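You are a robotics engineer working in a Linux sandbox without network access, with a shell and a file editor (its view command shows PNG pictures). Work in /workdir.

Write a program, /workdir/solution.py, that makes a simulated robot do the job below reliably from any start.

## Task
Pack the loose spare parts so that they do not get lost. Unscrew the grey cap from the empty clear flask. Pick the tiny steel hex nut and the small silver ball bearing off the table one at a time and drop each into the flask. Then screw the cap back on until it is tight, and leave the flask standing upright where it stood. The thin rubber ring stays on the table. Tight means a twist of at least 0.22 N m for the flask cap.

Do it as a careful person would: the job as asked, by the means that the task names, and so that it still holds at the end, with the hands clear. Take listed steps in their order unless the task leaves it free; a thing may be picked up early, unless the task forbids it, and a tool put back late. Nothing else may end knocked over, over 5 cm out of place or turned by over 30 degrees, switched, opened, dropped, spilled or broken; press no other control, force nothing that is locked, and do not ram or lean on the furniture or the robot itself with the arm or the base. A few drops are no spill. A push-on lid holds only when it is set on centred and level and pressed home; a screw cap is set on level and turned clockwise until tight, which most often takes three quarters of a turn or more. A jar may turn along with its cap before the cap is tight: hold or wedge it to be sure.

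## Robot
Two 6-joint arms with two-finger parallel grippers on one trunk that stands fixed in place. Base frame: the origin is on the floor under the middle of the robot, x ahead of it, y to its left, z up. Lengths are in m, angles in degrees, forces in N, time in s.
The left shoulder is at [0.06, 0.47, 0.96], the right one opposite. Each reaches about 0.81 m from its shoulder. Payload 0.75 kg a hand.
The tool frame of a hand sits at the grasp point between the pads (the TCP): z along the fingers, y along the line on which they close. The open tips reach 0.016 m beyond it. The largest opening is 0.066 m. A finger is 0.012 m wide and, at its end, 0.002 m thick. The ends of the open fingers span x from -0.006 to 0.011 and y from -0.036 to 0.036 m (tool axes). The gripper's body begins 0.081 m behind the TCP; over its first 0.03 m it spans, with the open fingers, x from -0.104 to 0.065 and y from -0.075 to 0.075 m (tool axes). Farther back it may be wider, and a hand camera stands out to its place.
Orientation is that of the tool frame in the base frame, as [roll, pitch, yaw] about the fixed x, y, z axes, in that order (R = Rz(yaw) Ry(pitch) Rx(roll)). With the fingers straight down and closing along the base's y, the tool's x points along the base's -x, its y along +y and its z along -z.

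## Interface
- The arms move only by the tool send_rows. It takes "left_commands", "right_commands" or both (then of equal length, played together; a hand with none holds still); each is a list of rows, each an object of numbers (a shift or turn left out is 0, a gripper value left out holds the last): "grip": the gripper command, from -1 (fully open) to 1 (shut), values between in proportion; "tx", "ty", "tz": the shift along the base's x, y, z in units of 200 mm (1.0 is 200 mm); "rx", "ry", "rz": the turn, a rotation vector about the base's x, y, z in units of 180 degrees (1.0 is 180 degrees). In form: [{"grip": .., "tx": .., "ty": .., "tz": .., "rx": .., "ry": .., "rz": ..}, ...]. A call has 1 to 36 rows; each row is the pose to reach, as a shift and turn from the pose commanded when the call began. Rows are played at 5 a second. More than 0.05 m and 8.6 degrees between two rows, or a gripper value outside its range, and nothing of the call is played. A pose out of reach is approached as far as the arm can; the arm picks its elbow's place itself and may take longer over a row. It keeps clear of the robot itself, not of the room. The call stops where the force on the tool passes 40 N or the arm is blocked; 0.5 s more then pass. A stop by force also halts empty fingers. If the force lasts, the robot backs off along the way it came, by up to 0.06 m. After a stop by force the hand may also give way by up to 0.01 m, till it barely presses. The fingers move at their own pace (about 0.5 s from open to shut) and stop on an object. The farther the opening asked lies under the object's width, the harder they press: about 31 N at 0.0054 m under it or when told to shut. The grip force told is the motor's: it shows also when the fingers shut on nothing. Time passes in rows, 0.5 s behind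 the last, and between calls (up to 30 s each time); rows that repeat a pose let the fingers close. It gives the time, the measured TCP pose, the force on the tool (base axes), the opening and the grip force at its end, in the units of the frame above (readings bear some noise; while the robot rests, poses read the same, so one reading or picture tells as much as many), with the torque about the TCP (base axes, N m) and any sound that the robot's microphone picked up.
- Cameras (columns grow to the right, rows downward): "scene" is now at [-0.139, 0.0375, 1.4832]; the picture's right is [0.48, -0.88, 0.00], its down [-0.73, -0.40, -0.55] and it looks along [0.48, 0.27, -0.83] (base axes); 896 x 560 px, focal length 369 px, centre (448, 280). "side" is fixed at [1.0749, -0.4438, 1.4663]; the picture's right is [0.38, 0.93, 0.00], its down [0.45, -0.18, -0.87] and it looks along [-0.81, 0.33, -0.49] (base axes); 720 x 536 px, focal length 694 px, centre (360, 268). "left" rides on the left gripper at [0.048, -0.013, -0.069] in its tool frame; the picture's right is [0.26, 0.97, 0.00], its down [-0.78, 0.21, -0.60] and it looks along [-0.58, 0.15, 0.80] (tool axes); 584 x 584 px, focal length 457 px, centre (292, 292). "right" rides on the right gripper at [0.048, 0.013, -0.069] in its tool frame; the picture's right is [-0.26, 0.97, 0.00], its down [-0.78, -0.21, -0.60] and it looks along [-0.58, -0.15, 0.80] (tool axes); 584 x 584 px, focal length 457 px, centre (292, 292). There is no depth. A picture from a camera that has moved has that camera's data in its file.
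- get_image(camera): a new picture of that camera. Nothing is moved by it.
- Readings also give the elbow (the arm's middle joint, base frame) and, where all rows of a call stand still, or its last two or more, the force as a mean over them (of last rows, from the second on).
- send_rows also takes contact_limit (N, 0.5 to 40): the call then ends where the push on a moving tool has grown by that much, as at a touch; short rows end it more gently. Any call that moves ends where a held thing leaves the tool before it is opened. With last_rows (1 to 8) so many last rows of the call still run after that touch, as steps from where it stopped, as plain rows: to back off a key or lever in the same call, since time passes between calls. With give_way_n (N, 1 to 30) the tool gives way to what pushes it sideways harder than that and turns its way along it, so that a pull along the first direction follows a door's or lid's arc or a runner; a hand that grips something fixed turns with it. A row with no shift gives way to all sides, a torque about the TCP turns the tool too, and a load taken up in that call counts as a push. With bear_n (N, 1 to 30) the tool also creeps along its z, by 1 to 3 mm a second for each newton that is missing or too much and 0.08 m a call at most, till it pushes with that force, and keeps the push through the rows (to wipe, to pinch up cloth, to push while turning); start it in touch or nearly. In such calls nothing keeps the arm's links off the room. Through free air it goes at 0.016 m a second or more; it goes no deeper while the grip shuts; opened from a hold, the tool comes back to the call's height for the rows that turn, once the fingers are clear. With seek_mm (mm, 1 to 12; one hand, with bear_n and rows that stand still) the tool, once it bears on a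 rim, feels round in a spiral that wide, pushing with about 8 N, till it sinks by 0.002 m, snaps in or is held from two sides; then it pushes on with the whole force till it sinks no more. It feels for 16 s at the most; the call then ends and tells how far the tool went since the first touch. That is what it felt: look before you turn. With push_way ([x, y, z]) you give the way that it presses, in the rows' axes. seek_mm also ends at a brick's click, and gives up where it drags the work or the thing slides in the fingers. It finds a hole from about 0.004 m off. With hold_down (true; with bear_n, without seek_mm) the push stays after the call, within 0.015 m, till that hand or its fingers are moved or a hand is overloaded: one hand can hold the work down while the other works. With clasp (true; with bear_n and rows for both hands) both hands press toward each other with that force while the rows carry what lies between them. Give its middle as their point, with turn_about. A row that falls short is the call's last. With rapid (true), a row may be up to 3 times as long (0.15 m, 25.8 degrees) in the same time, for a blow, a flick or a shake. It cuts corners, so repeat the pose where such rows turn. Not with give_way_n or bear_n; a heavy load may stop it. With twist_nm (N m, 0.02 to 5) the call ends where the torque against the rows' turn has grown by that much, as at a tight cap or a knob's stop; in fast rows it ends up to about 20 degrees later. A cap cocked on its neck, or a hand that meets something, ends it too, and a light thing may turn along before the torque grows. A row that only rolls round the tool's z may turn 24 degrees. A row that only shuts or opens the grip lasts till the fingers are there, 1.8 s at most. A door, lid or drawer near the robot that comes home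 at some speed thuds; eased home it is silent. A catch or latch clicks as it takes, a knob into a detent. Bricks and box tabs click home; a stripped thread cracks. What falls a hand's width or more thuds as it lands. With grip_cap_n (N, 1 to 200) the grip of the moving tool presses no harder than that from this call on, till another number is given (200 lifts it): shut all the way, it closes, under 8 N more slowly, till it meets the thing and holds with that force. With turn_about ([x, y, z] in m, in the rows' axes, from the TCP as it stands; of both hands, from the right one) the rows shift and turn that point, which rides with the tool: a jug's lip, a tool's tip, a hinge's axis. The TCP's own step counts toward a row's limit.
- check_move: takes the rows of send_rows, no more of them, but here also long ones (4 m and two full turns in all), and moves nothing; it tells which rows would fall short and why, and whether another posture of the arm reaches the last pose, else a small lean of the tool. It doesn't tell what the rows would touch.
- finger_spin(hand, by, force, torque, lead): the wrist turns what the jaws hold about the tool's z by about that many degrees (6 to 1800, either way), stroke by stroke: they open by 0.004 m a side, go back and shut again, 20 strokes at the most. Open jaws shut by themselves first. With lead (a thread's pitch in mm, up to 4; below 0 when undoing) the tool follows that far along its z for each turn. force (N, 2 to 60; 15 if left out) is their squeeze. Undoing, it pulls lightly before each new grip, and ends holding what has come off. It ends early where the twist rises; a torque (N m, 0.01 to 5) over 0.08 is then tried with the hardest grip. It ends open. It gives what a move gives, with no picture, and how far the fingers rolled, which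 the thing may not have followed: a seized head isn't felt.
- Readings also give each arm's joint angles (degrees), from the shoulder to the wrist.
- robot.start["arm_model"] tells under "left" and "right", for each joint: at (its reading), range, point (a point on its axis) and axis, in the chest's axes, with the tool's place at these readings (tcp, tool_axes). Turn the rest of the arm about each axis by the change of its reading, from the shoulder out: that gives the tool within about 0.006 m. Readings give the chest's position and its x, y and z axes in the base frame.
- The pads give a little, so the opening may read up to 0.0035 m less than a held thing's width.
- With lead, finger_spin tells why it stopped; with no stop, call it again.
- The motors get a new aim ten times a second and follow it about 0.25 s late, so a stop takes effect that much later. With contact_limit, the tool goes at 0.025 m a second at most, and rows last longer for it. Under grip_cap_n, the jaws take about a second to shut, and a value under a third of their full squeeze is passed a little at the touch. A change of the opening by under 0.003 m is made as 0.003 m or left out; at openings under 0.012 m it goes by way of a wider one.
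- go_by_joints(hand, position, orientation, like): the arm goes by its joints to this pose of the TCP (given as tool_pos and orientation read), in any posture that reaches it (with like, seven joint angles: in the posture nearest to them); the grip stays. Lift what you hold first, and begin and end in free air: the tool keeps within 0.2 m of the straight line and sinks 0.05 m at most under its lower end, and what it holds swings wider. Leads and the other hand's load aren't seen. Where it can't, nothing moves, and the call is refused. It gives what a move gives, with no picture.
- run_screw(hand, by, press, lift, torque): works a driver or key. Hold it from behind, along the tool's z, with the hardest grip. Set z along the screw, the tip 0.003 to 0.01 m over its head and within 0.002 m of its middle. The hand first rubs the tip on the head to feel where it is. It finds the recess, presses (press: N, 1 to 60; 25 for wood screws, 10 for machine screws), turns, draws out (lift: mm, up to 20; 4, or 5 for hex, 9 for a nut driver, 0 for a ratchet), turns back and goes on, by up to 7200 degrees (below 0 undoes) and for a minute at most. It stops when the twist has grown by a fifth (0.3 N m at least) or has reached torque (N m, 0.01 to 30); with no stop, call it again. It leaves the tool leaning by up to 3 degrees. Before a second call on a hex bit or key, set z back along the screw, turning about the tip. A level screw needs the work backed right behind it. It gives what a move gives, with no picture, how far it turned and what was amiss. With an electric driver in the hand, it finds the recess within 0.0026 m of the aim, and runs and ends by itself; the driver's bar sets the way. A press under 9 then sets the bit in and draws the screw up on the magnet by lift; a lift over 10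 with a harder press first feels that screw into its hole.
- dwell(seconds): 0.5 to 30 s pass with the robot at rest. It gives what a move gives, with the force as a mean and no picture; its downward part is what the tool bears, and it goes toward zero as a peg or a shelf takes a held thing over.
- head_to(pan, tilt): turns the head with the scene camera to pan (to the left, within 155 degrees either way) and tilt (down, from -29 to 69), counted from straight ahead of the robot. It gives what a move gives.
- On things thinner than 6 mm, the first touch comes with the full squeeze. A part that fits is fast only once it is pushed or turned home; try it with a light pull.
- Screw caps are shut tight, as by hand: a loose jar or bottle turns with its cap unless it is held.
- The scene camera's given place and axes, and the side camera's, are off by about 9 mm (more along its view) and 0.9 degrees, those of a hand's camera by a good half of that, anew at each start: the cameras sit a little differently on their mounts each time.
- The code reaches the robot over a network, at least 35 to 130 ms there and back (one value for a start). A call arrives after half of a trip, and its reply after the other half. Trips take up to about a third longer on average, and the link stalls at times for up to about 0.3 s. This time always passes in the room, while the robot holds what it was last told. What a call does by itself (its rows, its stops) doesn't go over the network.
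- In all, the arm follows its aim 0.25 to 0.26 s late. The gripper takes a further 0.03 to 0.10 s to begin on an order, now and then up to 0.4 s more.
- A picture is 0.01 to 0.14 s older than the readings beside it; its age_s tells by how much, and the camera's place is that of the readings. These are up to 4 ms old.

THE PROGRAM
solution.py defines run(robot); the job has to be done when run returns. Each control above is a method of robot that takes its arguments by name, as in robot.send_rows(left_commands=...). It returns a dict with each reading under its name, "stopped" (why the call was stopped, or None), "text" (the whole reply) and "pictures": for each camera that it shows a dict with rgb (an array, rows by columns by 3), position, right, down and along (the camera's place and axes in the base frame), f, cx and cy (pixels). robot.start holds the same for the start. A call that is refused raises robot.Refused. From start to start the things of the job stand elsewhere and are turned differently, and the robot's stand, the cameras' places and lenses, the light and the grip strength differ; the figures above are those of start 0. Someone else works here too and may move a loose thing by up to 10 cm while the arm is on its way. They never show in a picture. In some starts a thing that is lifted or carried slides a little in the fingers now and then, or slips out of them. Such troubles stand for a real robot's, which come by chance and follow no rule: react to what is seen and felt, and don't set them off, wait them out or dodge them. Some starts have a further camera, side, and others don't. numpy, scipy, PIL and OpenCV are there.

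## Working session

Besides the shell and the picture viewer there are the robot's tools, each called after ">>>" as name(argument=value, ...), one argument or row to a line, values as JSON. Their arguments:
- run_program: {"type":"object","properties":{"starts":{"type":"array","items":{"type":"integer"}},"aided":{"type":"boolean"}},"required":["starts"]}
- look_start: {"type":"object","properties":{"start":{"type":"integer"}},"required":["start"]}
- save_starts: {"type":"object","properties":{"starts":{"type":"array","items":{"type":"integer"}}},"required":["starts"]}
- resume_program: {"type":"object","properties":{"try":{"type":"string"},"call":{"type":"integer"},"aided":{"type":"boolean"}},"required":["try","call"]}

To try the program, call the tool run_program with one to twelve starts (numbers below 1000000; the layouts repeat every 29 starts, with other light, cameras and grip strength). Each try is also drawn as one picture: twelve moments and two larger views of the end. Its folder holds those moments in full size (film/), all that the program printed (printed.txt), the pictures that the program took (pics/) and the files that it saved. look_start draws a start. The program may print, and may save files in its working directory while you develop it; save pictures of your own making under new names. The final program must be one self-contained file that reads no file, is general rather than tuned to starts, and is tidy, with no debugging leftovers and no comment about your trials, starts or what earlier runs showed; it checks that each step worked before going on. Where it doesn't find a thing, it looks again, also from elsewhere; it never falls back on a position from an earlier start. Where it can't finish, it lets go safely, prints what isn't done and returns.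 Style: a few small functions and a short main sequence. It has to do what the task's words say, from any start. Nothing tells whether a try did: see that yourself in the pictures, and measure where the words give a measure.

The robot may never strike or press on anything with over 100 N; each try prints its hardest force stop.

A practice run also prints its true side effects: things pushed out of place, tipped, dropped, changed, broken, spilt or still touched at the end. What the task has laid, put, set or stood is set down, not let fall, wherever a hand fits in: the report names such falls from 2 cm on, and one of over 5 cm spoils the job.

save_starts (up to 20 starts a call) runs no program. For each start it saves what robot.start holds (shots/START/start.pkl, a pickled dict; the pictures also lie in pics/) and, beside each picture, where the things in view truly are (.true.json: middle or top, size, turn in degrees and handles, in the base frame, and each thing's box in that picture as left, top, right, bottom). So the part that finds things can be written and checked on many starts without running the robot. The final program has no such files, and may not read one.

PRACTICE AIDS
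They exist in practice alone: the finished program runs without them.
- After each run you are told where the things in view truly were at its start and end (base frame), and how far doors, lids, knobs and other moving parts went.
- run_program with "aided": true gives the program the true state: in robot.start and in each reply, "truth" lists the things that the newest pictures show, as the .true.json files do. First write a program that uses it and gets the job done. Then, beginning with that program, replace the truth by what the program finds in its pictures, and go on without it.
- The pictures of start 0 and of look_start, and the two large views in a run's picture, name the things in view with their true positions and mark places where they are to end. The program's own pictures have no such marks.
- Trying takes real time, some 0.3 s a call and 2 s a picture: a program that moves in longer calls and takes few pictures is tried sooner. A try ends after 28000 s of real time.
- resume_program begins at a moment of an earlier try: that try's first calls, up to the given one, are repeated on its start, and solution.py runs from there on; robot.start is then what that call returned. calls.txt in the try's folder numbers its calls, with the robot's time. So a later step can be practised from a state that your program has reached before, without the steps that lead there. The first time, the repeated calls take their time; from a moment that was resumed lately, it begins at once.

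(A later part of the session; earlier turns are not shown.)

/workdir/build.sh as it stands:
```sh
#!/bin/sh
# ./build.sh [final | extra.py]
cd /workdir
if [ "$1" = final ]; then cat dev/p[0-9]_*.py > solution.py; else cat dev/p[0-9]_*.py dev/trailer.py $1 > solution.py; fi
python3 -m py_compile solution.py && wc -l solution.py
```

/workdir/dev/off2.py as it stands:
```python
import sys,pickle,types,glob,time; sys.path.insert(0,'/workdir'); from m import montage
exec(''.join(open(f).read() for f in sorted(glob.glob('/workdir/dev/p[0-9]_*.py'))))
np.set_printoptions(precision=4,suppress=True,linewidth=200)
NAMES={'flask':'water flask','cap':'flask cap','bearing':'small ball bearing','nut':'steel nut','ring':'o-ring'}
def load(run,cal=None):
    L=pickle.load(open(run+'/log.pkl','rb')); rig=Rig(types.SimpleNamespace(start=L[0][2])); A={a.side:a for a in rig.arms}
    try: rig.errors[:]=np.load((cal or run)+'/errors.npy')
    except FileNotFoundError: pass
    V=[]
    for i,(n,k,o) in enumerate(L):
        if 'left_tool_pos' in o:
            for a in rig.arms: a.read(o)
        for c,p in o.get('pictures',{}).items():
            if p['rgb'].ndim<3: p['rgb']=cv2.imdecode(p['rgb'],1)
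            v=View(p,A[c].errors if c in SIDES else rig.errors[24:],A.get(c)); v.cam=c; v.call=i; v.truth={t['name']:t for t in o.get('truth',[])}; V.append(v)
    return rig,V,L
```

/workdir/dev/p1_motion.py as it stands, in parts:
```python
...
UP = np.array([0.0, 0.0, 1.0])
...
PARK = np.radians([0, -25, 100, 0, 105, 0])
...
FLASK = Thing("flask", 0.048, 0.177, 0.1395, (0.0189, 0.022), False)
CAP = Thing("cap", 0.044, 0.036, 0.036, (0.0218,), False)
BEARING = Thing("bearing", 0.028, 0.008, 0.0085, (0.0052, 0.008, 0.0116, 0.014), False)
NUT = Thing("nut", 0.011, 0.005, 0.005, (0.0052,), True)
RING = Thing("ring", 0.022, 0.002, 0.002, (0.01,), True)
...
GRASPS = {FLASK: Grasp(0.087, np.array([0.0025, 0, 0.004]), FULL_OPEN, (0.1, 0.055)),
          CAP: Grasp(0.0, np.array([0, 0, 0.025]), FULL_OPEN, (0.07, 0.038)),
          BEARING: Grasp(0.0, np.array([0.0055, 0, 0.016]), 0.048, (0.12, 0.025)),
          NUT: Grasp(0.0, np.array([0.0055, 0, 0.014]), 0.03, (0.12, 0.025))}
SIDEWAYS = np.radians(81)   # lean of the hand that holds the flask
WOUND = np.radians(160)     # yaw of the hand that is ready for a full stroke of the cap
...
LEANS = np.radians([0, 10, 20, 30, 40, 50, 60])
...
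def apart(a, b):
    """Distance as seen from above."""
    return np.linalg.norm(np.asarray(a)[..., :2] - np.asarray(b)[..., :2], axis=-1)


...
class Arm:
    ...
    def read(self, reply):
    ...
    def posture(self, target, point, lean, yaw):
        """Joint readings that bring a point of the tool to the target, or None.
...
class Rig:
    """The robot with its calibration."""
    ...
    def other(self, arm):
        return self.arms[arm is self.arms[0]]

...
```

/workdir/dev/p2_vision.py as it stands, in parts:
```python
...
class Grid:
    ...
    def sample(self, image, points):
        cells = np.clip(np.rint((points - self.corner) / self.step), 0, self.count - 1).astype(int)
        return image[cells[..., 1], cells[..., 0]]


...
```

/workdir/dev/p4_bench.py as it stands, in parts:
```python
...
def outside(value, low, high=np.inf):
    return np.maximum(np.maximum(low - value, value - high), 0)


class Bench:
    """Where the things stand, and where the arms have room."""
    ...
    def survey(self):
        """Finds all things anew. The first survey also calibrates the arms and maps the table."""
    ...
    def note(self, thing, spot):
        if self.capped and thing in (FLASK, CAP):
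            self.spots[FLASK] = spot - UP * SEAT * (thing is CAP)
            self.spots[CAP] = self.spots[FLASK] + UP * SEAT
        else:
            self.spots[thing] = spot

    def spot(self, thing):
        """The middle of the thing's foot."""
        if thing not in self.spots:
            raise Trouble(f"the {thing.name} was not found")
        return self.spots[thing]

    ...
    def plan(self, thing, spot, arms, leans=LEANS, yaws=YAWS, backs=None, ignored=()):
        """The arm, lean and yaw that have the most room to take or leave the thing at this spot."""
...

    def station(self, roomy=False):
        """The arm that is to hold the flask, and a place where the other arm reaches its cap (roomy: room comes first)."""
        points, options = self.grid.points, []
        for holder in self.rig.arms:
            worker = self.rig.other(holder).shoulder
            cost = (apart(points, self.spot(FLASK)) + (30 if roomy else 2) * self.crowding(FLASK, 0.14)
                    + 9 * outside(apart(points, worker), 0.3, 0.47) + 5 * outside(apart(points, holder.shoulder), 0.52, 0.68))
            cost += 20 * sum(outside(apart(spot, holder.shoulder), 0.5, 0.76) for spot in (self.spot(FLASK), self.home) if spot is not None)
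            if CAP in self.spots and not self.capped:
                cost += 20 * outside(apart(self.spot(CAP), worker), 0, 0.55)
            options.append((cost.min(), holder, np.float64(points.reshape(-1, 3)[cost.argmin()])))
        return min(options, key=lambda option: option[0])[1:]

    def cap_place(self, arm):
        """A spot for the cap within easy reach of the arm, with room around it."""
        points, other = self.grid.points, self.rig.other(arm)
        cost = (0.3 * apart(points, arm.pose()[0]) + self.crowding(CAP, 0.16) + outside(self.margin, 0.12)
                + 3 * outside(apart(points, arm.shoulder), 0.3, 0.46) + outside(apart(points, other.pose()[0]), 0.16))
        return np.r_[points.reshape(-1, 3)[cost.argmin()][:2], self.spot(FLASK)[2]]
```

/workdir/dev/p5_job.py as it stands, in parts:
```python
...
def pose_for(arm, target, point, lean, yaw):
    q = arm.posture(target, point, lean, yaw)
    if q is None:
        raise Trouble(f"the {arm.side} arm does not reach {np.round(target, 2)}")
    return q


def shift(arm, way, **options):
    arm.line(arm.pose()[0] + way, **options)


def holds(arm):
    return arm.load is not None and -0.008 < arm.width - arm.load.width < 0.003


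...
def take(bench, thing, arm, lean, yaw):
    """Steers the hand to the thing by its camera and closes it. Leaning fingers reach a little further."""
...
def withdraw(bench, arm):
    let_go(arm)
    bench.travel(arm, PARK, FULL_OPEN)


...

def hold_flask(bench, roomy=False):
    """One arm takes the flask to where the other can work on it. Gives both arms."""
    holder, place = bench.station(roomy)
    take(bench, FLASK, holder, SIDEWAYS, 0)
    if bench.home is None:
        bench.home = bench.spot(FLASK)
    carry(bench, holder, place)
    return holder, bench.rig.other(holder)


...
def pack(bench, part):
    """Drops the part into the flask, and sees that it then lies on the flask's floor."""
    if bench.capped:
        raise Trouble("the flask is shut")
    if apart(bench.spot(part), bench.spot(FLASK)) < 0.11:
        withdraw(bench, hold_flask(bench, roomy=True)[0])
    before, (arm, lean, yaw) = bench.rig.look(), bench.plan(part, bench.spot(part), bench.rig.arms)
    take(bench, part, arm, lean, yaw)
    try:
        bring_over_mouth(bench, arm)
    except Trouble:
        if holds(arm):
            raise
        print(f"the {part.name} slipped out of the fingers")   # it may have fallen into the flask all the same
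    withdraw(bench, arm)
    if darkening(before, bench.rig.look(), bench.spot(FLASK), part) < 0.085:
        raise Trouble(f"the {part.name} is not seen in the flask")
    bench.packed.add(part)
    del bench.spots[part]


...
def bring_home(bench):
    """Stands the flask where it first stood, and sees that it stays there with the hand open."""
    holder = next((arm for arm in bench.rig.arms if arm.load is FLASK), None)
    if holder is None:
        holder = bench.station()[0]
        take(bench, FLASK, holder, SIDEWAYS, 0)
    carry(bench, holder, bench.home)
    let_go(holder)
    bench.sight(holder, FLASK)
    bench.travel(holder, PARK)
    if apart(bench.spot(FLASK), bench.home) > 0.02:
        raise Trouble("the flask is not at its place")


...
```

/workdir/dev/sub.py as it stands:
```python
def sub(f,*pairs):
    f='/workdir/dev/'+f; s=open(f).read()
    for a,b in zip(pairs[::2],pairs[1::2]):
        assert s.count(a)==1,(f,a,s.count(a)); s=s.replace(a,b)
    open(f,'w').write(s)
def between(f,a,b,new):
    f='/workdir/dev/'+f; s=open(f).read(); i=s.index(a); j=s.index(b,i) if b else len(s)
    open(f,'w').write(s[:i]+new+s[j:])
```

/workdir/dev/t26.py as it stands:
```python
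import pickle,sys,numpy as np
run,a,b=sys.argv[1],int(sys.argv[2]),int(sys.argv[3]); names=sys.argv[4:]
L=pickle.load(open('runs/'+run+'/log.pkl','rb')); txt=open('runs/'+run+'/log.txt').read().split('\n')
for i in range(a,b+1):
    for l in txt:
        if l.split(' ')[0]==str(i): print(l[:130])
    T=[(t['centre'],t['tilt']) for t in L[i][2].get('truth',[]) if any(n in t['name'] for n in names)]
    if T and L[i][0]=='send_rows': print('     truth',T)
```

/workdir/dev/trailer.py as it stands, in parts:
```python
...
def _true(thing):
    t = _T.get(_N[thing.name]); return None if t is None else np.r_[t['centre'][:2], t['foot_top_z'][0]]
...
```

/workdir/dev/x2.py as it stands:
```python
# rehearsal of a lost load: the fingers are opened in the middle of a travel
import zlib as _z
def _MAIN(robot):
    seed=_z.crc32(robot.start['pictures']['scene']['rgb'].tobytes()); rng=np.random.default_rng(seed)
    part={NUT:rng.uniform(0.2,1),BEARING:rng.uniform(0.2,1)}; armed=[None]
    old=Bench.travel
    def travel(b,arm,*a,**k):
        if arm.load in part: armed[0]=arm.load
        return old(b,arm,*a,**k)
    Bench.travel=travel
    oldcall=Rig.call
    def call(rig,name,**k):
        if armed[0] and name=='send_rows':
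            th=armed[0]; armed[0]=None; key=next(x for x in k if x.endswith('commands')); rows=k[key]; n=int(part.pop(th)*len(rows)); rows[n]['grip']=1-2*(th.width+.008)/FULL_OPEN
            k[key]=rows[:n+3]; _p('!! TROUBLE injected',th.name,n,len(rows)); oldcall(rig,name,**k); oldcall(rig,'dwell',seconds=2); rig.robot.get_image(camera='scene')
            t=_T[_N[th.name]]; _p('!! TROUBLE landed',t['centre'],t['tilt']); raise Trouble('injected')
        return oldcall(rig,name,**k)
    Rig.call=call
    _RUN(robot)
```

```bash
cd /workdir; python3 - <<'E'
exec(open('dev/sub.py').read())
sub('p5_job.py','def hold_flask(bench, roomy=False):','def hold_flask(bench, reach=0.47):','bench.station(roomy)','bench.station(reach)',
'withdraw(bench, hold_flask(bench, roomy=True)[0])','withdraw(bench, hold_flask(bench, reach=0.64)[0])   # makes room for the hand',
'bench.station()[0]','bench.station(np.inf)[0]')
sub('p4_bench.py','''    def station(self, roomy=False):
        """The arm that is to hold the flask, and a place where the other arm reaches its cap (roomy: room comes first)."""''','''    def station(self, reach):
        """The arm that is to hold the flask, and a roomy place for it within this reach of the other arm."""''',
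'(30 if roomy else 2) * self.crowding','4 * self.crowding','0.3, 0.47)','0.3, reach)')
E
cat > dev/t29.py <<'E'
exec(open('dev/off2.py').read())
import json,collections
rig,V,L=load('runs/010_start4'); rig.errors[:]=0
rng=np.random.default_rng(1); C=collections.Counter()
for s in range(29):
    for a in rig.arms: a.q=PARK
    T={}
    for f in glob.glob(f'shots/{s}/pics/*.true.json'): T.update({t['name']:t for t in json.load(open(f))['things']})
    b=Bench(rig); P=b.grid.points
    bins=[t for k,t in T.items() if 'bin' in k]
    bx,by=(bins[0]['centre'][:2] if bins else (.8,.25)); front=bx-.55
    bare=np.uint8((P[...,0]>front)&(P[...,0]<front+.7)&(abs(P[...,1]-(by-.2))<.44)&~((P[...,0]>bx-.12)&(P[...,1]>by-.09)))
    b.margin,b.stored=(cv2.distanceTransform(m,cv2.DIST_L2,5)*.005 for m in(bare,bare|(P[...,0]<front+.2)))
    for th in FLASK,BEARING,NUT,RING:
        if NAMES[th.name] in T: b.note(th,np.r_[T[NAMES[th.name]]['centre'][:2],.8])
    F=b.home=b.spot(FLASK); h,place=b.station(.47); w=rig.other(h)
    b.note(FLASK,place); b.capped=False; h.q=h.posture(place+UP*.087,np.zeros(3),SIDEWAYS,0); w.q=w.posture(place+UP*.2,np.zeros(3),0,0); c=b.cap_place(w); b.note(CAP,c); h.q=w.q=PARK
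    out=[s,h.side[0],place[:2].round(2),'carry %.2f dh %.2f dw %.2f'%(apart(F,place),apart(place,h.shoulder),apart(place,w.shoulder)),'near',[round(float(apart(place,b.spots[t])),2) for t in (NUT,BEARING) if t in b.spots]]
    base=dict(b.spots)
    for k in range(6):
        b.spots=dict(base); th=(NUT,BEARING)[k%2]
        if th not in base: continue
        if th is BEARING: b.spots.pop(NUT,None)
        while True:
            a=rng.uniform(0,7); p=(place if k<4 else base[th])+rng.uniform(.04,.11)*np.array([np.cos(a),np.sin(a),0])
            if b.grid.sample(b.margin,p)>.02 and apart(p,place)>.04: break
        b.spots[th]=p
        try:
            if apart(p,place)<.11:
                h2,p2=b.station(.64); pose_for(h2,place+UP*.087,UP*.1,SIDEWAYS,0); pose_for(h2,p2+UP*.087,UP*0,SIDEWAYS,0); b.note(FLASK,p2)
                C['d%.2f'%apart(p2,p)]+=1
                if apart(p2,place)>.14: out+=['far %.2f'%apart(p2,place)]
            a,l,y=b.plan(th,p,rig.arms); _,l2,y2=b.plan(th,b.spot(FLASK)+UP*.194,[a],LEANS[:-1],backs=[.06],ignored=[FLASK]); C[th.name,int(np.degrees(l).round())]+=1
            if np.degrees(l)>45: out+=[th.name,'lean',np.degrees(l).round(),p[:2].round(2)]
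        except Trouble as e: out.append(e); C['fail']+=1
    print(*out,flush=True)
print(sorted(C.items(),key=str))
E
python3 dev/t29.py
```

```text
0 r [0.36 0.11] carry 0.11 dh 0.65 dw 0.47 near [0.24, 0.14] nut lean 50.0 [ 0.63 -0.  ]
1 l [ 0.35 -0.1 ] carry 0.02 dh 0.64 dw 0.47 near [0.15, 0.22] far 0.16
2 r [0.32 0.08] carry 0.18 dh 0.61 dw 0.47 near [0.36, 0.14]
3 l [ 0.32 -0.08] carry 0.09 dh 0.61 dw 0.47 near [0.17, 0.19]
4 r [0.32 0.08] carry 0.08 dh 0.61 dw 0.47 near [0.23, 0.16]
5 r [0.37 0.12] carry 0.33 dh 0.67 dw 0.47 near [0.43, 0.14]
6 r [0.35 0.1 ] carry 0.07 dh 0.65 dw 0.47 near [0.23, 0.14] far 0.14 far 0.16
7 l [ 0.38 -0.13] carry 0.11 dh 0.68 dw 0.47 near [0.19, 0.14] far 0.15
8 r [0.34 0.15] carry 0.04 dh 0.68 dw 0.43 near [0.25, 0.14] far 0.16
9 r [0.32 0.16] carry 0.06 dh 0.68 dw 0.41 near [0.24, 0.15] far 0.17 far 0.15 far 0.19
10 l [ 0.32 -0.16] carry 0.10 dh 0.68 dw 0.40 near [0.11, 0.17] far 0.16
11 l [ 0.38 -0.13] carry 0.16 dh 0.68 dw 0.47 near [0.2, 0.27]
12 l [ 0.32 -0.08] carry 0.11 dh 0.61 dw 0.47 near [0.21, 0.2]
13 l [ 0.34 -0.09] carry 0.07 dh 0.62 dw 0.47 near [0.12, 0.14] far 0.15
14 r [0.38 0.13] carry 0.04 dh 0.68 dw 0.46 near [0.22, 0.14]
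15 r [0.32 0.08] carry 0.06 dh 0.61 dw 0.47 near [0.32, 0.18]
16 l [ 0.32 -0.08] carry 0.08 dh 0.61 dw 0.47 near [0.12, 0.16] far 0.19
17 l [ 0.34 -0.09] carry 0.10 dh 0.62 dw 0.47 near [0.15, 0.3] far 0.16
18 r [0.32 0.09] carry 0.02 dh 0.62 dw 0.46 near [0.28, 0.17]
19 l [ 0.34 -0.09] carry 0.19 dh 0.62 dw 0.47 near [0.28, 0.28] far 0.18 far 0.15
20 l [ 0.38 -0.13] carry 0.14 dh 0.68 dw 0.47 near [0.26, 0.19] nut lean 50.0 [ 0.72 -0.14]
21 l [ 0.32 -0.08] carry 0.33 dh 0.61 dw 0.47 near [0.25, 0.34]
22 r [0.38 0.13] carry 0.18 dh 0.68 dw 0.47 near [0.45, 0.15]
23 r [0.34 0.09] carry 0.18 dh 0.63 dw 0.47 near [0.38, 0.14] far 0.17 far 0.15
24 l [ 0.32 -0.08] carry 0.16 dh 0.61 dw 0.47 near [0.24, 0.22] far 0.18 far 0.18
25 l [ 0.34 -0.09] carry 0.30 dh 0.62 dw 0.47 near [0.28, 0.3]
26 l [ 0.38 -0.13] carry 0.15 dh 0.68 dw 0.47 near [0.19, 0.23]
27 l [ 0.35 -0.1 ] carry 0.05 dh 0.65 dw 0.47 near [0.14, 0.14]
28 l [ 0.35 -0.1 ] carry 0.12 dh 0.65 dw 0.47 near [0.17, 0.28]
[('d0.09', 1), ('d0.10', 1), ('d0.12', 6), ('d0.13', 8), ('d0.14', 106), (('bearing', 0), 75), (('bearing', 10), 7), (('bearing', 20), 1), (('bearing', 30), 3), (('bearing', 40), 1), (('nut', 0), 56), (('nut', 10), 13), (('nut', 20), 8), (('nut', 30), 4), (('nut', 40), 4), (('nut', 50), 2)]
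```

```bash
cd /workdir; ./build.sh dev/x2.py; rm -f runs/028_*/log.pkl runs/029_start1[038]/log.pkl
```

```text
1064 solution.py
```

>>> run_program(
  starts=[10,13,18,20,21,22,23,24,25,26,27,28],
  aided=true,
)

```text
start 10: the program ran to its end; ended at 783 s after 418 calls; force stops 0; side effects: none; picture: runs/030_start10/film.png
truly, at the start (base frame, m): water flask middle [0.31, -0.063, 0.887], turned -122.0 degrees; small ball bearing middle [0.349, 0.003, 0.804], turned 69.0 degrees; steel nut middle [0.401, -0.087, 0.802], turned 178.0 degrees; flask cap middle [0.31, -0.063, 0.959], turned -122.0 degrees
truly, at the end (base frame, m): water flask middle [0.307, -0.065, 0.887], turned -126.0 degrees; small ball bearing middle [0.309, -0.069, 0.811], turned -72.0 degrees; flask cap middle [0.307, -0.065, 0.96], turned -53.0 degrees
the nut is not where it was; looking again
the nut slipped out of the fingers
the nut is not seen in the flask; looking again
the bearing slipped out of the fingers
the bearing is not seen in the flask; looking again
The job is done.

start 13: the program ran to its end; ended at 635 s after 339 calls; force stops 0; side effects: none; picture: runs/030_start13/film.png
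truly, at the start (base frame, m): water flask middle [0.265, -0.089, 0.887], turned -106.0 degrees; small ball bearing middle [0.245, 0.017, 0.804], turned -169.0 degrees; steel nut middle [0.294, -0.206, 0.802], turned -83.0 degrees; flask cap middle [0.265, -0.089, 0.959], turned -106.0 degrees; o-ring middle [0.466, -0.3, 0.801], turned -90.0 degrees
truly, at the end (base frame, m): water flask middle [0.262, -0.085, 0.887], turned -106.0 degrees; small ball bearing middle [0.267, -0.086, 0.811], turned -65.0 degrees; steel nut middle [0.273, -0.077, 0.806], turned 101.0 degrees; flask cap middle [0.262, -0.085, 0.96], turned -58.0 degrees; o-ring middle [0.466, -0.3, 0.801], turned -90.0 degrees
the nut slipped out of the fingers
the nut is not seen in the flask; looking again
the bearing slipped out of the fingers
the bearing is not seen in the flask; looking again
The job is done.

start 18: the program ran to its end; ended at 709 s after 378 calls; force stops 0; side effects: none; picture: runs/030_start18/film.png
truly, at the start (base frame, m): water flask middle [0.301, 0.095, 0.887], turned 97.0 degrees; small ball bearing middle [0.371, 0.252, 0.804], turned -81.0 degrees; steel nut middle [0.555, -0.065, 0.802], turned -135.0 degrees; flask cap middle [0.301, 0.095, 0.959], turned 97.0 degrees
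truly, at the end (base frame, m): water flask middle [0.295, 0.086, 0.887], turned 107.0 degrees; small ball bearing middle [0.294, 0.091, 0.808], turned -177.0 degrees; steel nut middle [0.299, 0.073, 0.806], turned -109.0 degrees; flask cap middle [0.295, 0.087, 0.96], turned 158.0 degrees
the nut is not where it was; looking again
the nut slipped out of the fingers
the nut is not seen in the flask; looking again
the bearing slipped out of the fingers
the bearing is not seen in the flask; looking again
The job is done.

start 20: the program ran to its end; ended at 824 s after 460 calls; force stops 0; side effects: none; picture: runs/030_start20/film.png
truly, at the start (base frame, m): water flask middle [0.515, -0.11, 0.887], turned 36.0 degrees; small ball bearing middle [0.431, 0.052, 0.804], turned -2.0 degrees; steel nut middle [0.637, -0.153, 0.802], turned 29.0 degrees; flask cap middle [0.515, -0.11, 0.959], turned 36.0 degrees
truly, at the end (base frame, m): water flask middle [0.514, -0.106, 0.887], turned 36.0 degrees; small ball bearing middle [0.515, -0.108, 0.808], turned 14.0 degrees
the nut slipped out of the fingers
the nut is not seen in the flask; looking again
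the bearing is not where it was; looking again
the bearing slipped out of the fingers
the bearing is not seen in the flask; looking again
the right arm does not reach [ 0.39 -0.14  0.99]; looking again
The job is done.

start 21: the program ran to its end; ended at 929 s after 507 calls; force stops 0; side effects: none; picture: runs/030_start21/film.png
truly, at the start (base frame, m): water flask middle [0.468, 0.218, 0.887], turned 92.0 degrees; small ball bearing middle [0.393, 0.247, 0.804], turned 93.0 degrees; steel nut middle [0.569, -0.063, 0.802], turned -114.0 degrees; flask cap middle [0.468, 0.218, 0.959], turned 92.0 degrees
truly, at the end (base frame, m): water flask middle [0.467, 0.221, 0.887], turned 95.0 degrees; small ball bearing middle [0.424, 0.173, 0.814], turned 49.0 degrees; steel nut middle [0.464, 0.234, 0.809], turned 101.0 degrees; flask cap middle [0.467, 0.221, 0.96], turned 138.0 degrees
the nut slipped out of the fingers
the nut is not seen in the flask; looking again
the bearing is not where it was; looking again
the bearing slipped out of the fingers
the bearing is not seen in the flask; looking again
the bearing was not found; looking again
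the bearing was not found; looking again
the bearing was not found; looking again
the bearing was not found; looking again
Not done: pack the bearing

start 22: the program ran to its end; ended at 555 s after 296 calls; force stops 0; side effects: none; picture: runs/030_start22/film.png
truly, at the start (base frame, m): water flask middle [0.521, 0.021, 0.887], turned 97.0 degrees; small ball bearing middle [0.525, 0.117, 0.804], turned -31.0 degrees; steel nut middle [0.551, -0.283, 0.802], turned -94.0 degrees; flask cap middle [0.521, 0.021, 0.959], turned 97.0 degrees
truly, at the end (base frame, m): water flask middle [0.52, 0.018, 0.887], turned 101.0 degrees; small ball bearing middle [0.523, 0.024, 0.808], turned -173.0 degrees; steel nut middle [0.506, 0.019, 0.809], turned 101.0 degrees
the nut slipped out of the fingers
the nut is not seen in the flask; looking again
the bearing slipped out of the fingers
the bearing is not seen in the flask; looking again
The job is done.

start 23: the program ran to its end; ended at 749 s after 413 calls; force stops 0; side effects: none; picture: runs/030_start23/film.png
truly, at the start (base frame, m): water flask middle [0.502, 0.016, 0.887], turned -96.0 degrees; small ball bearing middle [0.478, 0.133, 0.804], turned 59.0 degrees; steel nut middle [0.636, -0.138, 0.802], turned 136.0 degrees; flask cap middle [0.502, 0.016, 0.959], turned -96.0 degrees
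truly, at the end (base frame, m): water flask middle [0.496, 0.011, 0.887], turned -97.0 degrees; small ball bearing middle [0.495, 0.005, 0.811], turned 41.0 degrees; steel nut middle [0.501, 0.015, 0.806], turned -76.0 degrees
the nut is not where it was; looking again
the nut slipped out of the fingers
the nut is not seen in the flask; looking again
the nut slipped out of the fingers
the nut is not seen in the flask; looking again
the bearing slipped out of the fingers
the bearing is not seen in the flask; looking again
The job is done.

start 24: the program ran to its end; ended at 623 s after 340 calls; force stops 0; side effects: none; picture: runs/030_start24/film.png
truly, at the start (base frame, m): water flask middle [0.413, 0.053, 0.887], turned 146.0 degrees; small ball bearing middle [0.397, 0.126, 0.804], turned -85.0 degrees; steel nut middle [0.542, -0.165, 0.802], turned 69.0 degrees; flask cap middle [0.413, 0.053, 0.959], turned 146.0 degrees
truly, at the end (base frame, m): water flask middle [0.413, 0.051, 0.887], turned 149.0 degrees; small ball bearing middle [0.411, 0.055, 0.812], turned -130.0 degrees; steel nut middle [0.417, 0.054, 0.806], turned 61.0 degrees
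the nut slipped out of the fingers
the nut is not seen in the flask; looking again
the bearing slipped out of the fingers
the bearing is not seen in the flask; looking again
The job is done.

start 25: the program ran to its end; ended at 648 s after 339 calls; force stops 1, the hardest at 40 N; side effects: none; picture: runs/030_start25/film.png
truly, at the start (base frame, m): water flask middle [0.494, 0.162, 0.887], turned 91.0 degrees; small ball bearing middle [0.344, 0.208, 0.804], turned 142.0 degrees; steel nut middle [0.61, -0.099, 0.802], turned 88.0 degrees; flask cap middle [0.494, 0.162, 0.959], turned 91.0 degrees
truly, at the end (base frame, m): water flask middle [0.494, 0.161, 0.887], turned 84.0 degrees; small ball bearing middle [0.492, 0.156, 0.812], turned -100.0 degrees; steel nut middle [0.492, 0.165, 0.806], turned 81.0 degrees; flask cap middle [0.494, 0.161, 0.96], turned 100.0 degrees
the nut slipped out of the fingers
the nut is not seen in the flask; looking again
the bearing slipped out of the fingers
the bearing is not seen in the flask; looking again
The job is done.

start 26: the program ran to its end; ended at 741 s after 400 calls; force stops 0; side effects: none; picture: runs/030_start26/film.png
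truly, at the start (base frame, m): water flask middle [0.495, -0.039, 0.887], turned 71.0 degrees; small ball bearing middle [0.38, 0.103, 0.804], turned -78.0 degrees; steel nut middle [0.564, -0.165, 0.802], turned -160.0 degrees; flask cap middle [0.495, -0.039, 0.959], turned 71.0 degrees
truly, at the end (base frame, m): water flask middle [0.489, -0.035, 0.887], turned 70.0 degrees; small ball bearing middle [0.487, -0.043, 0.817], turned 179.0 degrees; steel nut middle [0.485, -0.048, 0.806], turned -136.0 degrees
the nut slipped out of the fingers
the nut is not seen in the flask; looking again
the bearing is not where it was; looking again
the bearing slipped out of the fingers
the bearing is not seen in the flask; looking again
The job is done.

start 27: the program ran to its end; ended at 533 s after 295 calls; force stops 0; side effects: none; picture: runs/030_start27/film.png
truly, at the start (base frame, m): water flask middle [0.345, -0.059, 0.887], turned -75.0 degrees; small ball bearing middle [0.298, 0.024, 0.804], turned 138.0 degrees; steel nut middle [0.455, -0.206, 0.802], turned -42.0 degrees; flask cap middle [0.345, -0.059, 0.959], turned -75.0 degrees
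truly, at the end (base frame, m): water flask middle [0.343, -0.055, 0.887], turned -75.0 degrees; small ball bearing middle [0.345, -0.049, 0.812], turned 157.0 degrees
the nut slipped out of the fingers
the nut is not seen in the flask; looking again
the bearing slipped out of the fingers
the bearing is not seen in the flask; looking again
The job is done.

start 28: the program ran to its end; ended at 475 s after 247 calls; force stops 0; side effects: none; picture: runs/030_start28/film.png
truly, at the start (base frame, m): water flask middle [0.428, -0.012, 0.887], turned -148.0 degrees; small ball bearing middle [0.484, 0.138, 0.804], turned -47.0 degrees; steel nut middle [0.521, -0.094, 0.802], turned -13.0 degrees; flask cap middle [0.428, -0.012, 0.959], turned -148.0 degrees
truly, at the end (base frame, m): water flask middle [0.424, -0.005, 0.887], turned -152.0 degrees; small ball bearing middle [0.42, -0.006, 0.811], turned -78.0 degrees; steel nut middle [0.41, -0.011, 0.806], turned -25.0 degrees
the nut slipped out of the fingers
the bearing slipped out of the fingers
the bearing is not seen in the flask; looking again
The job is done.
```

```bash
cd /workdir; cat > dev/t30.py <<'E'
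# last known truth of each run
import glob,pickle,sys,numpy as np
for f in sorted(glob.glob(f'runs/{sys.argv[1]}_*/log.pkl')):
    L=pickle.load(open(f,'rb')); T={}; R={}
    for n,k,o in L:
        now={t['name']:t for t in o.get('truth',[])}; T.update(now)
        for n in 'steel nut','small ball bearing','flask cap':
            if n in now and 'water flask' in now: R[n]=(np.array(now[n]['centre'])-now['water flask']['centre'])
    print(f[5:-8],{k[-7:]:(round(float(np.hypot(*v[:2]))*1e3),round(float(v[2])*1e3)) for k,v in R.items()})
E
python3 dev/t30.py 030; grep -B22 -A3 "does not reach" runs/030_start20/log.txt | cut -c1-130; grep -h "landed" runs/02[89]*/log.txt runs/030*/log.txt | awk '{print $(NF-1), $NF}' | sort | uniq -c
```

```text
030_start10 {'eel nut': (14, -80), 'bearing': (4, -76), 'ask cap': (0, 73)}
030_start13 {'eel nut': (14, -81), 'bearing': (5, -76), 'ask cap': (0, 73)}
030_start18 {'eel nut': (14, -81), 'bearing': (5, -79), 'ask cap': (1, 73)}
030_start20 {'eel nut': (18, -77), 'bearing': (2, -79), 'ask cap': (0, 73)}
030_start21 {'eel nut': (13, -78), 'bearing': (64, -73), 'ask cap': (0, 73)}
030_start22 {'eel nut': (14, -78), 'bearing': (7, -79), 'ask cap': (0, 73)}
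030_start23 {'eel nut': (6, -81), 'bearing': (6, -76), 'ask cap': (0, 73)}
030_start24 {'eel nut': (5, -81), 'bearing': (4, -75), 'ask cap': (0, 73)}
030_start25 {'eel nut': (4, -81), 'bearing': (5, -75), 'ask cap': (0, 73)}
030_start26 {'eel nut': (14, -81), 'bearing': (8, -70), 'ask cap': (0, 73)}
030_start27 {'eel nut': (13, -81), 'bearing': (6, -75), 'ask cap': (0, 73)}
030_start28 {'eel nut': (15, -81), 'bearing': (4, -76), 'ask cap': (0, 73)}
334   settle [ 0.4 -0.1 -1. ]
335   line [1.5 0.7 2.1] r [ 0.3992 -0.137   0.9865] w 0.0422 F [4.  4.6 9.7] tw 0.05 q7 -163
336   line [ 4.3  2.1 16.8] r [ 0.402  -0.1356  0.9802] w 0.0422 F [ 3.5  4.2 23. ] tw 0.01 q7 -164
337   line [ -2.3  -2.  -22.8] r [ 0.3954 -0.1397  0.9907] w 0.0422 F [-12.5 -13.4  -6.8] tw 0.00 q7 -163
338   pin r cap [ 0.3915 -0.1396  0.969 ] 0.46 off [4.5 0.4 3. ] tilt 10
338   pin r cap [ 0.3978 -0.1369  0.9668] 0.34 off [10.8  3.1  0.8] tilt 10
338   held [-1.5 -2.1 21.8] lean 4.4
339   pin r flask [ 0.3929 -0.14    0.798 ] 0.36 off [ 7.9  1.  -2. ] tilt 0
340   line [  0.8   0.9 -11.3] r [ 0.3975 -0.1397  0.9973] w 0.0422 F [-13.4 -12.1  -6.7] tw 0.01 q7 -164
341   pin r cap [ 0.3904 -0.1411  0.9748] 0.42 off [ 1.4 -0.1  3.8] tilt 13
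341   pin r cap [ 0.4006 -0.1375  0.9728] 0.34 off [11.6  3.5  1.8] tilt 13
341   held [-1.7 -1.8 23.1] lean 10.3
342   pin r flask [ 0.3931 -0.1399  0.7975] 0.44 off [ 8.1  1.1 -2.5] tilt 0
343   line [ 0.4  0.6 -8.6] r [ 0.3996 -0.1385  0.9903] w 0.0422 F [-17.2 -15.4  -6.7] tw 0.09 q7 -165
346   settle [ 0.4  0.3 -0.7]
347   line [ 0.8 -0.1  4.8] r [ 0.4    -0.1393  0.9897] w 0.0422 F [20.7 20.8  6.5] tw 0.00 q7 -165
348   line [ 0.5  1.1 17.6] r [ 0.3996 -0.138   0.9815] w 0.0422 F [12.6 10.8 29.4] tw -0.04 q7 -165
349   line [ -0.9  -1.3 -19.6] r [ 0.3983 -0.1404  0.9943] w 0.0422 F [-17.5 -17.6  -8.1] tw -0.09 q7 -164
350   pin r cap [ 0.3865 -0.1435  0.972 ] 0.34 off [-1.5 -2.5  4. ] tilt 13
350   pin r cap [ 0.3986 -0.1385  0.9681] 0.30 off [10.6  2.5  0.1] tilt 13
350   held [-1.  -2.6 24.3] lean 21.3
351   pin r flask [ 0.3935 -0.141   0.7988] 0.43 off [ 8.5 -0.  -1.2] tilt 1
351 !! TROUBLE the right arm does not reach [ 0.39 -0.14  0.99]
351 ==recover
351 ==put_down right
351 plan cap right [21.  0.]
     18 0.802] 0
      7 0.802] 180
     19 0.804] 0
     13 0.804] 180
      6 0.805] 90
      4 0.806] 0
      1 0.808] 180
      1 0.809] 90
      1 0.812] 164
      2 0.814] 90
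```

```bash
cd /workdir; for b in 021 022 025 027 028 029 030; do printf "$b: "; for r in runs/${b}_*; do printf "%s:%s " ${r##*start} $(( $(grep -c "  held" $r/log.txt) / 2 )); done; echo; done; awk '$1>=312 && $1<=337' runs/030_start20/log.txt | cut -c1-120; python3 dev/t26.py 030_start20 326 337 cap | grep truth | tr -d '\n'
```

```text
021: 11:1 12:1 14:1 15:1 16:1 17:1 18:1 20:1 23:1 24:1 25:1 8:1 
022: 26:2 27:1 28:1 29:1 30:1 32:1 33:1 35:1 38:1 42:1 50:1 51:1 
025: 52:1 53:1 54:2 55:1 56:1 57:1 58:1 59:1 60:1 61:1 62:1 63:2 
027: 64:1 65:1 66:4 67:1 68:1 69:1 70:1 71:1 72:1 73:1 74:1 75:1 
028: 1:2 13:1 15:2 17:1 19:2 2:1 3:1 4:1 5:2 6:1 7:1 9:2 
029: 1:1 10:2 11:1 12:1 13:1 14:1 16:1 18:1 19:1 2:1 8:1 9:1 
030: 10:1 13:1 18:1 20:3 21:1 22:2 23:1 24:2 25:1 26:2 27:1 28:1 
312   line [ 0.1 -0.5 -6.6] l [ 0.5236 -0.0313  0.8981] w 0.0439 F [ 11.4  -9.4 -13.5] tw 0.06 q7 -3
313   line [-0.5  0.6 -1.2] l [ 0.3956 -0.1414  0.9035] w 0.0439 F [-9.9 19.1  4.6] tw 0.07 q7 -3
314   line [-1.3 -0.5  2.3] l [ 0.3948 -0.1425  0.888 ] w 0.0439 F [-8.9 16.3  7.2] tw -0.04 q7 -3
314   set_down -0.7
314 plan cap right [0. 0.]
316   pin r cap [ 0.4472 -0.2943  0.7991] 0.86 off [10.2  0.7 -0.9] tilt 0
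317   line [ 2.7  1.9 -2.7] r [ 0.4499 -0.2924  0.8594] w 0.0660 F [3.5 0.7 5.4] tw 0.01 q7 -4
318   pin r cap [ 0.4474 -0.2946  0.799 ] 0.85 off [10.4  0.4 -1. ] tilt 0
321   settle [-0.5 -0.3  0.2]
322   line [-0.9 -0.9 -0.1] r [ 0.4464 -0.2955  0.8239] w 0.0660 F [3.3 2.2 5.6] tw 0.03 q7 -3
323   settle [-0.7 -0.2 -2.3]
324   grip 0.047 r [ 0.4467 -0.2942  0.8215] w 0.0469 F [-3.7 -1.8  4.6] tw -0.03 q7 -4
325   grip 0.041 r [ 0.4464 -0.2938  0.8215] w 0.0429 F [-1.1 -0.5  4.7] tw -0.02 q7 -4
326   grip 0.000 r [ 0.4472 -0.2935  0.8213] w 0.0426 F [5.8 2.9 6.7] tw 0.04 q7 -4
327   line [-3.2 -1.5 -1.8] r [ 0.4437 -0.2951  0.8495] w 0.0426 F [ -1.   -0.1 -10.1] tw 0.01 q7 -4
329   pin r cap [ 0.392  -0.1409  1.0086] 0.70 off [ 8.   1.1 -0.4] tilt 1
329   pin r cap [ 0.3939 -0.1402  0.9968] 0.19 off [  9.9   1.8 -12.2] tilt 1
329   held [-0.8 -0.6 20.9] lean 0.4
330   pin r flask [ 0.3963 -0.1377  0.7979] 0.52 off [ 8.3  1.3 -2.1] tilt 1
331   line [0.2 1.7 2.7] r [ 0.3976 -0.1361  1.0105] w 0.0426 F [2.6 2.6 7.6] tw 0.01 q7 -163
332   pin r cap [ 0.3964 -0.136   0.9888] 0.69 off [ 8.4  1.  -0.2] tilt 1
332   pin r cap [ 0.3986 -0.1358  0.9886] 0.26 off [10.6  1.2 -0.4] tilt 1
332   held [-1.  -0.5 21.7] lean 0.1
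333   pin r flask [ 0.3966 -0.1377  0.7977] 0.40 off [ 7.6  1.3 -2.3] tilt 1
334   line [ 0.4 -0.1 -2. ] r [ 0.398  -0.1378  0.9965] w 0.0426 F [15.6 17.4  5. ] tw -0.01 q7 -163
334   settle [ 0.4 -0.1 -1. ]
335   line [1.5 0.7 2.1] r [ 0.3992 -0.137   0.9865] w 0.0422 F [4.  4.6 9.7] tw 0.05 q7 -163
336   line [ 4.3  2.1 16.8] r [ 0.402  -0.1356  0.9802] w 0.0422 F [ 3.5  4.2 23. ] tw 0.01 q7 -164
337   line [ -2.3  -2.  -22.8] r [ 0.3954 -0.1397  0.9907] w 0.0422 F [-12.5 -13.4  -6.8] tw 0.00 q7 -163
     truth [([0.438, -0.294, 0.818], 1)]     truth [([0.434, -0.296, 0.847], 0)]     truth [([0.384, -0.142, 1.027], 1)]     truth [([0.388, -0.137, 1.008], 1)]     truth [([0.389, -0.139, 0.994], 1)]     truth [([0.393, -0.137, 0.984], 17)]     truth [([0.394, -0.135, 0.978], 12)]     truth [([0.387, -0.14, 0.989], 10)]
```

```bash
cd /workdir; cat > dev/t31.py <<'E'
exec(open('dev/off2.py').read())
import json,collections
rig,V,L=load('runs/010_start4'); rig.errors[:]=0
h=rig.arms[0]
for d in np.arange(.36,.86,.03):
    p=h.shoulder+d*np.array([.6,-.8,0]); p[2]=.887
    print('%.2f'%d,[None if q is None else np.degrees(q[[2,4]]).round().tolist() for q in [h.posture(p,GRASPS[FLASK].point+UP*k,SIDEWAYS,0) for k in (.1,0)]],end='; ')
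print()
lay=[]
for s in range(29):
    T={}
    for f in glob.glob(f'shots/{s}/pics/*.true.json'): T.update({t['name']:t for t in json.load(open(f))['things']})
    bins=[t for k,t in T.items() if 'bin' in k]; bx,by=(bins[0]['centre'][:2] if bins else (.8,.25))
    lay.append((bx,by,{th:np.array(T[NAMES[th.name]]['centre'][:2])-[bx,by] for th in (FLASK,BEARING,NUT,RING) if NAMES[th.name] in T}))
print('bins',np.min([l[:2] for l in lay],0),np.max([l[:2] for l in lay],0))
for th in FLASK,BEARING,NUT: v=np.array([l[2][th] for l in lay if th in l[2]]); print(th.name,v.min(0),v.max(0))
rng=np.random.default_rng(2); C=collections.Counter()
for s in range(120):
    for a in rig.arms: a.q=PARK
    bx,by=rng.uniform(np.min([l[:2] for l in lay],0),np.max([l[:2] for l in lay],0)); b=Bench(rig); P=b.grid.points; front=bx-.55
    bare=np.uint8((P[...,0]>front)&(P[...,0]<front+.7)&(abs(P[...,1]-(by-.2))<.44)&~((P[...,0]>bx-.12)&(P[...,1]>by-.09)))
    b.margin,b.stored=(cv2.distanceTransform(m,cv2.DIST_L2,5)*.005 for m in(bare,bare|(P[...,0]<front+.2)))
    for th in FLASK,BEARING,NUT:
        v=np.array([l[2][th] for l in lay if th in l[2]])
        while True:
            p=np.r_[rng.uniform(v.min(0),v.max(0))+[bx,by],.8]
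            if all(apart(p,o)>.06 for o in b.spots.values()): break
        b.note(th,p)
    S={t.name:p[:2].round(2).tolist() for t,p in b.spots.items() if t is not CAP}
    try:
        F=b.spot(FLASK); h,place=b.station(.47); w=rig.other(h); b.home=F
        for k in .1,0: pose_for(h,F+UP*.087,GRASPS[FLASK].point+UP*k,SIDEWAYS,0)
        b.note(FLASK,place); b.capped=False; h.q=pose_for(h,place+UP*.087,np.zeros(3),SIDEWAYS,0); w.q=pose_for(w,place+UP*.2,np.zeros(3),0,-WOUND); c=b.cap_place(w); b.note(CAP,c); b.plan(CAP,c,[w],[0]); h.q=w.q=PARK
        for th in NUT,BEARING:
            p=b.spot(th)
            if apart(p,b.spot(FLASK))<.11:
                h2,p2=b.station(.64); pose_for(h2,b.spot(FLASK)+UP*.087,UP*.1,SIDEWAYS,0); pose_for(h2,p2+UP*.087,UP*0,SIDEWAYS,0); b.note(FLASK,p2); C['moved']+=1
            a,l,y=b.plan(th,p,rig.arms); b.plan(th,b.spot(FLASK)+UP*.194,[a],LEANS[:-1],backs=[.06],ignored=[FLASK]); C[th.name,int(np.degrees(l).round())]+=1; del b.spots[th]
        h,place=b.station(.47); w=rig.other(h); pose_for(h,b.spot(FLASK)+UP*.087,UP*.1,SIDEWAYS,0); h.q=pose_for(h,place+UP*.087,np.zeros(3),SIDEWAYS,0); b.note(FLASK,place); b.plan(CAP,c,[w],[0]); pose_for(w,place+UP*.235,np.zeros(3),0,WOUND); pose_for(h,F+UP*.087,UP*0,SIDEWAYS,0)
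    except Trouble as e: print(s,S,e,flush=True); C['fail']+=1
print(sorted(C.items(),key=str))
E
python3 dev/t31.py
```

```text
0.36 [None, [160.0, -81.0]]; 0.39 [[174.0, -90.0], [154.0, -76.0]]; 0.42 [[168.0, -83.0], [148.0, -71.0]]; 0.45 [[162.0, -77.0], [142.0, -66.0]]; 0.48 [[156.0, -73.0], [136.0, -62.0]]; 0.51 [[150.0, -68.0], [129.0, -58.0]]; 0.54 [[144.0, -64.0], [123.0, -54.0]]; 0.57 [[138.0, -60.0], [116.0, -50.0]]; 0.60 [[132.0, -56.0], [108.0, -46.0]]; 0.63 [[125.0, -53.0], [101.0, -41.0]]; 0.66 [[118.0, -49.0], [92.0, -37.0]]; 0.69 [[111.0, -45.0], [83.0, -32.0]]; 0.72 [[103.0, -41.0], [73.0, -26.0]]; 0.75 [[95.0, -36.0], [61.0, -20.0]]; 0.78 [[86.0, -32.0], [44.0, -12.0]]; 0.81 [[76.0, -26.0], None]; 0.84 [[65.0, -20.0], None]; 
bins [0.8  0.25] [0.8  0.25]
flask [-0.537 -0.361] [-0.196 -0.032]
bearing [-0.555 -0.247] [-0.246  0.049]
nut [-0.506 -0.533] [-0.141 -0.189]
19 {'flask': [0.46, 0.21], 'bearing': [0.55, 0.08], 'nut': [0.39, -0.14]} the right arm does not reach [0.46 0.21 0.89]
[('fail', 1), ('moved', 6), (('bearing', 0), 92), (('bearing', 10), 12), (('bearing', 20), 12), (('bearing', 30), 2), (('bearing', 40), 1), (('nut', 0), 60), (('nut', 10), 21), (('nut', 20), 13), (('nut', 30), 13), (('nut', 40), 9), (('nut', 50), 3)]
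```

```bash
cd /workdir; python3 - <<'E'
exec(open('dev/sub.py').read())
sub('p4_bench.py','''            cost += 20 * sum(outside(apart(spot, holder.shoulder), 0.5, 0.76) for spot in (self.spot(FLASK), self.home) if spot is not None)
''','''            for span in [apart(spot, holder.shoulder) for spot in (self.spot(FLASK), self.home) if spot is not None]:
                cost += 20 * outside(span, 0.5) + 80 * outside(span, 0, 0.76)
''')
E
cat > dev/x1.py <<'E'
_KEEP=0
def _MAIN(robot):
    b=Bench(Rig(robot)); b.survey()
    for lean,yaw,arm in itertools.product((50,60,40),(0,-30),b.rig.arms):
        try: a,l,y=b.plan(NUT,b.spot(NUT),[arm],[np.radians(lean)],[np.radians(yaw)])
        except Trouble: continue
        try:
            take(b,NUT,a,l,y); w=a.width; shift(a,UP*.004); ok=holds(a); shift(a,-UP*.004)
            print(lean,yaw,arm.side[0],'ok' if ok else 'LOST','%.4f'%w,end='; ')
        except Trouble as t: print(lean,yaw,arm.side[0],'FAIL',str(t)[:22],end='; ')
        withdraw(b,a); robot.get_image(camera='scene')
        if apart(_true(NUT),b.spot(NUT))>.018: b.survey()
E
./build.sh dev/x1.py
```

```text
1058 solution.py
```

>>> run_program(
  starts=[0,2,19,21,23,25],
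  aided=true,
)

```text
start 0: the program ran to its end; ended at 89 s after 49 calls; force stops 0; side effects: none; picture: runs/031_start0/film.png
truly, at the start (base frame, m): water flask middle [0.466, 0.112, 0.887], turned -174.0 degrees; small ball bearing middle [0.399, 0.247, 0.804], turned -53.0 degrees; steel nut middle [0.592, 0.061, 0.802], turned 111.0 degrees; flask cap middle [0.466, 0.112, 0.959], turned -174.0 degrees
truly, at the end (base frame, m): water flask middle [0.466, 0.112, 0.887], turned -174.0 degrees; small ball bearing middle [0.399, 0.247, 0.804], turned -53.0 degrees; steel nut middle [0.59, 0.06, 0.802], turned 111.0 degrees; flask cap middle [0.466, 0.112, 0.959], turned -174.0 degrees
50 0 r ok 0.0092;

start 2: the program ran to its end; ended at 152 s after 82 calls; force stops 0; side effects: none; picture: runs/031_start2/film.png
truly, at the start (base frame, m): water flask middle [0.486, 0.02, 0.887], turned -140.0 degrees; small ball bearing middle [0.422, 0.181, 0.804], turned -90.0 degrees; steel nut middle [0.616, -0.118, 0.802], turned 68.0 degrees; flask cap middle [0.486, 0.02, 0.959], turned -140.0 degrees
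truly, at the end (base frame, m): water flask middle [0.486, 0.02, 0.887], turned -140.0 degrees; small ball bearing middle [0.422, 0.181, 0.804], turned -90.0 degrees; steel nut middle [0.624, -0.118, 0.802], turned 79.0 degrees
50 -30 r ok 0.0094; 40 0 r ok 0.0090; 40 -30 r ok 0.0094;

start 19: the program ran to its end; ended at 145 s after 80 calls; force stops 0; side effects: none; picture: runs/031_start19/film.png
truly, at the start (base frame, m): water flask middle [0.45, 0.058, 0.887], turned -100.0 degrees; small ball bearing middle [0.365, 0.184, 0.804], turned 26.0 degrees; steel nut middle [0.615, -0.08, 0.802], turned 154.0 degrees; flask cap middle [0.45, 0.058, 0.959], turned -100.0 degrees
truly, at the end (base frame, m): water flask middle [0.45, 0.058, 0.887], turned -100.0 degrees; small ball bearing middle [0.365, 0.184, 0.804], turned 26.0 degrees; steel nut middle [0.615, -0.074, 0.802], turned 152.0 degrees
50 -30 r ok 0.0106; 40 0 r ok 0.0092; 40 -30 r ok 0.0092;

start 21: the program ran to its end; ended at 236 s after 125 calls; force stops 0; side effects: none; picture: runs/031_start21/film.png
truly, at the start (base frame, m): water flask middle [0.468, 0.218, 0.887], turned 92.0 degrees; small ball bearing middle [0.393, 0.247, 0.804], turned 93.0 degrees; steel nut middle [0.569, -0.063, 0.802], turned -114.0 degrees; flask cap middle [0.468, 0.218, 0.959], turned 92.0 degrees
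truly, at the end (base frame, m): water flask middle [0.468, 0.218, 0.887], turned 92.0 degrees; small ball bearing middle [0.393, 0.247, 0.804], turned 93.0 degrees; steel nut middle [0.584, -0.059, 0.802], turned -122.0 degrees; flask cap middle [0.468, 0.218, 0.959], turned 92.0 degrees
50 0 l ok 0.0092; 50 -30 r FAIL the nut is not in the ; 40 0 r ok 0.0092; 40 -30 r ok 0.0092;

start 23: the program ran to its end; ended at 143 s after 79 calls; force stops 0; side effects: none; picture: runs/031_start23/film.png
truly, at the start (base frame, m): water flask middle [0.502, 0.016, 0.887], turned -96.0 degrees; small ball bearing middle [0.478, 0.133, 0.804], turned 59.0 degrees; steel nut middle [0.636, -0.138, 0.802], turned 136.0 degrees; flask cap middle [0.502, 0.016, 0.959], turned -96.0 degrees
truly, at the end (base frame, m): water flask middle [0.502, 0.016, 0.887], turned -96.0 degrees; small ball bearing middle [0.478, 0.133, 0.804], turned 59.0 degrees; steel nut middle [0.64, -0.135, 0.802], turned 135.0 degrees
50 -30 r ok 0.0090; 40 0 r ok 0.0092; 40 -30 r ok 0.0092;

start 25: the program ran to its end; ended at 191 s after 108 calls; force stops 0; side effects: none; picture: runs/031_start25/film.png
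truly, at the start (base frame, m): water flask middle [0.494, 0.162, 0.887], turned 91.0 degrees; small ball bearing middle [0.344, 0.208, 0.804], turned 142.0 degrees; steel nut middle [0.61, -0.099, 0.802], turned 88.0 degrees; flask cap middle [0.494, 0.162, 0.959], turned 91.0 degrees
truly, at the end (base frame, m): water flask middle [0.494, 0.162, 0.887], turned 91.0 degrees; small ball bearing middle [0.344, 0.208, 0.804], turned 142.0 degrees; steel nut middle [0.646, -0.154, 0.802], turned 85.0 degrees; flask cap middle [0.494, 0.162, 0.959], turned 91.0 degrees
50 -30 r ok 0.0106; 40 0 r ok 0.0094; 40 -30 r FAIL the nut is not where i;
```

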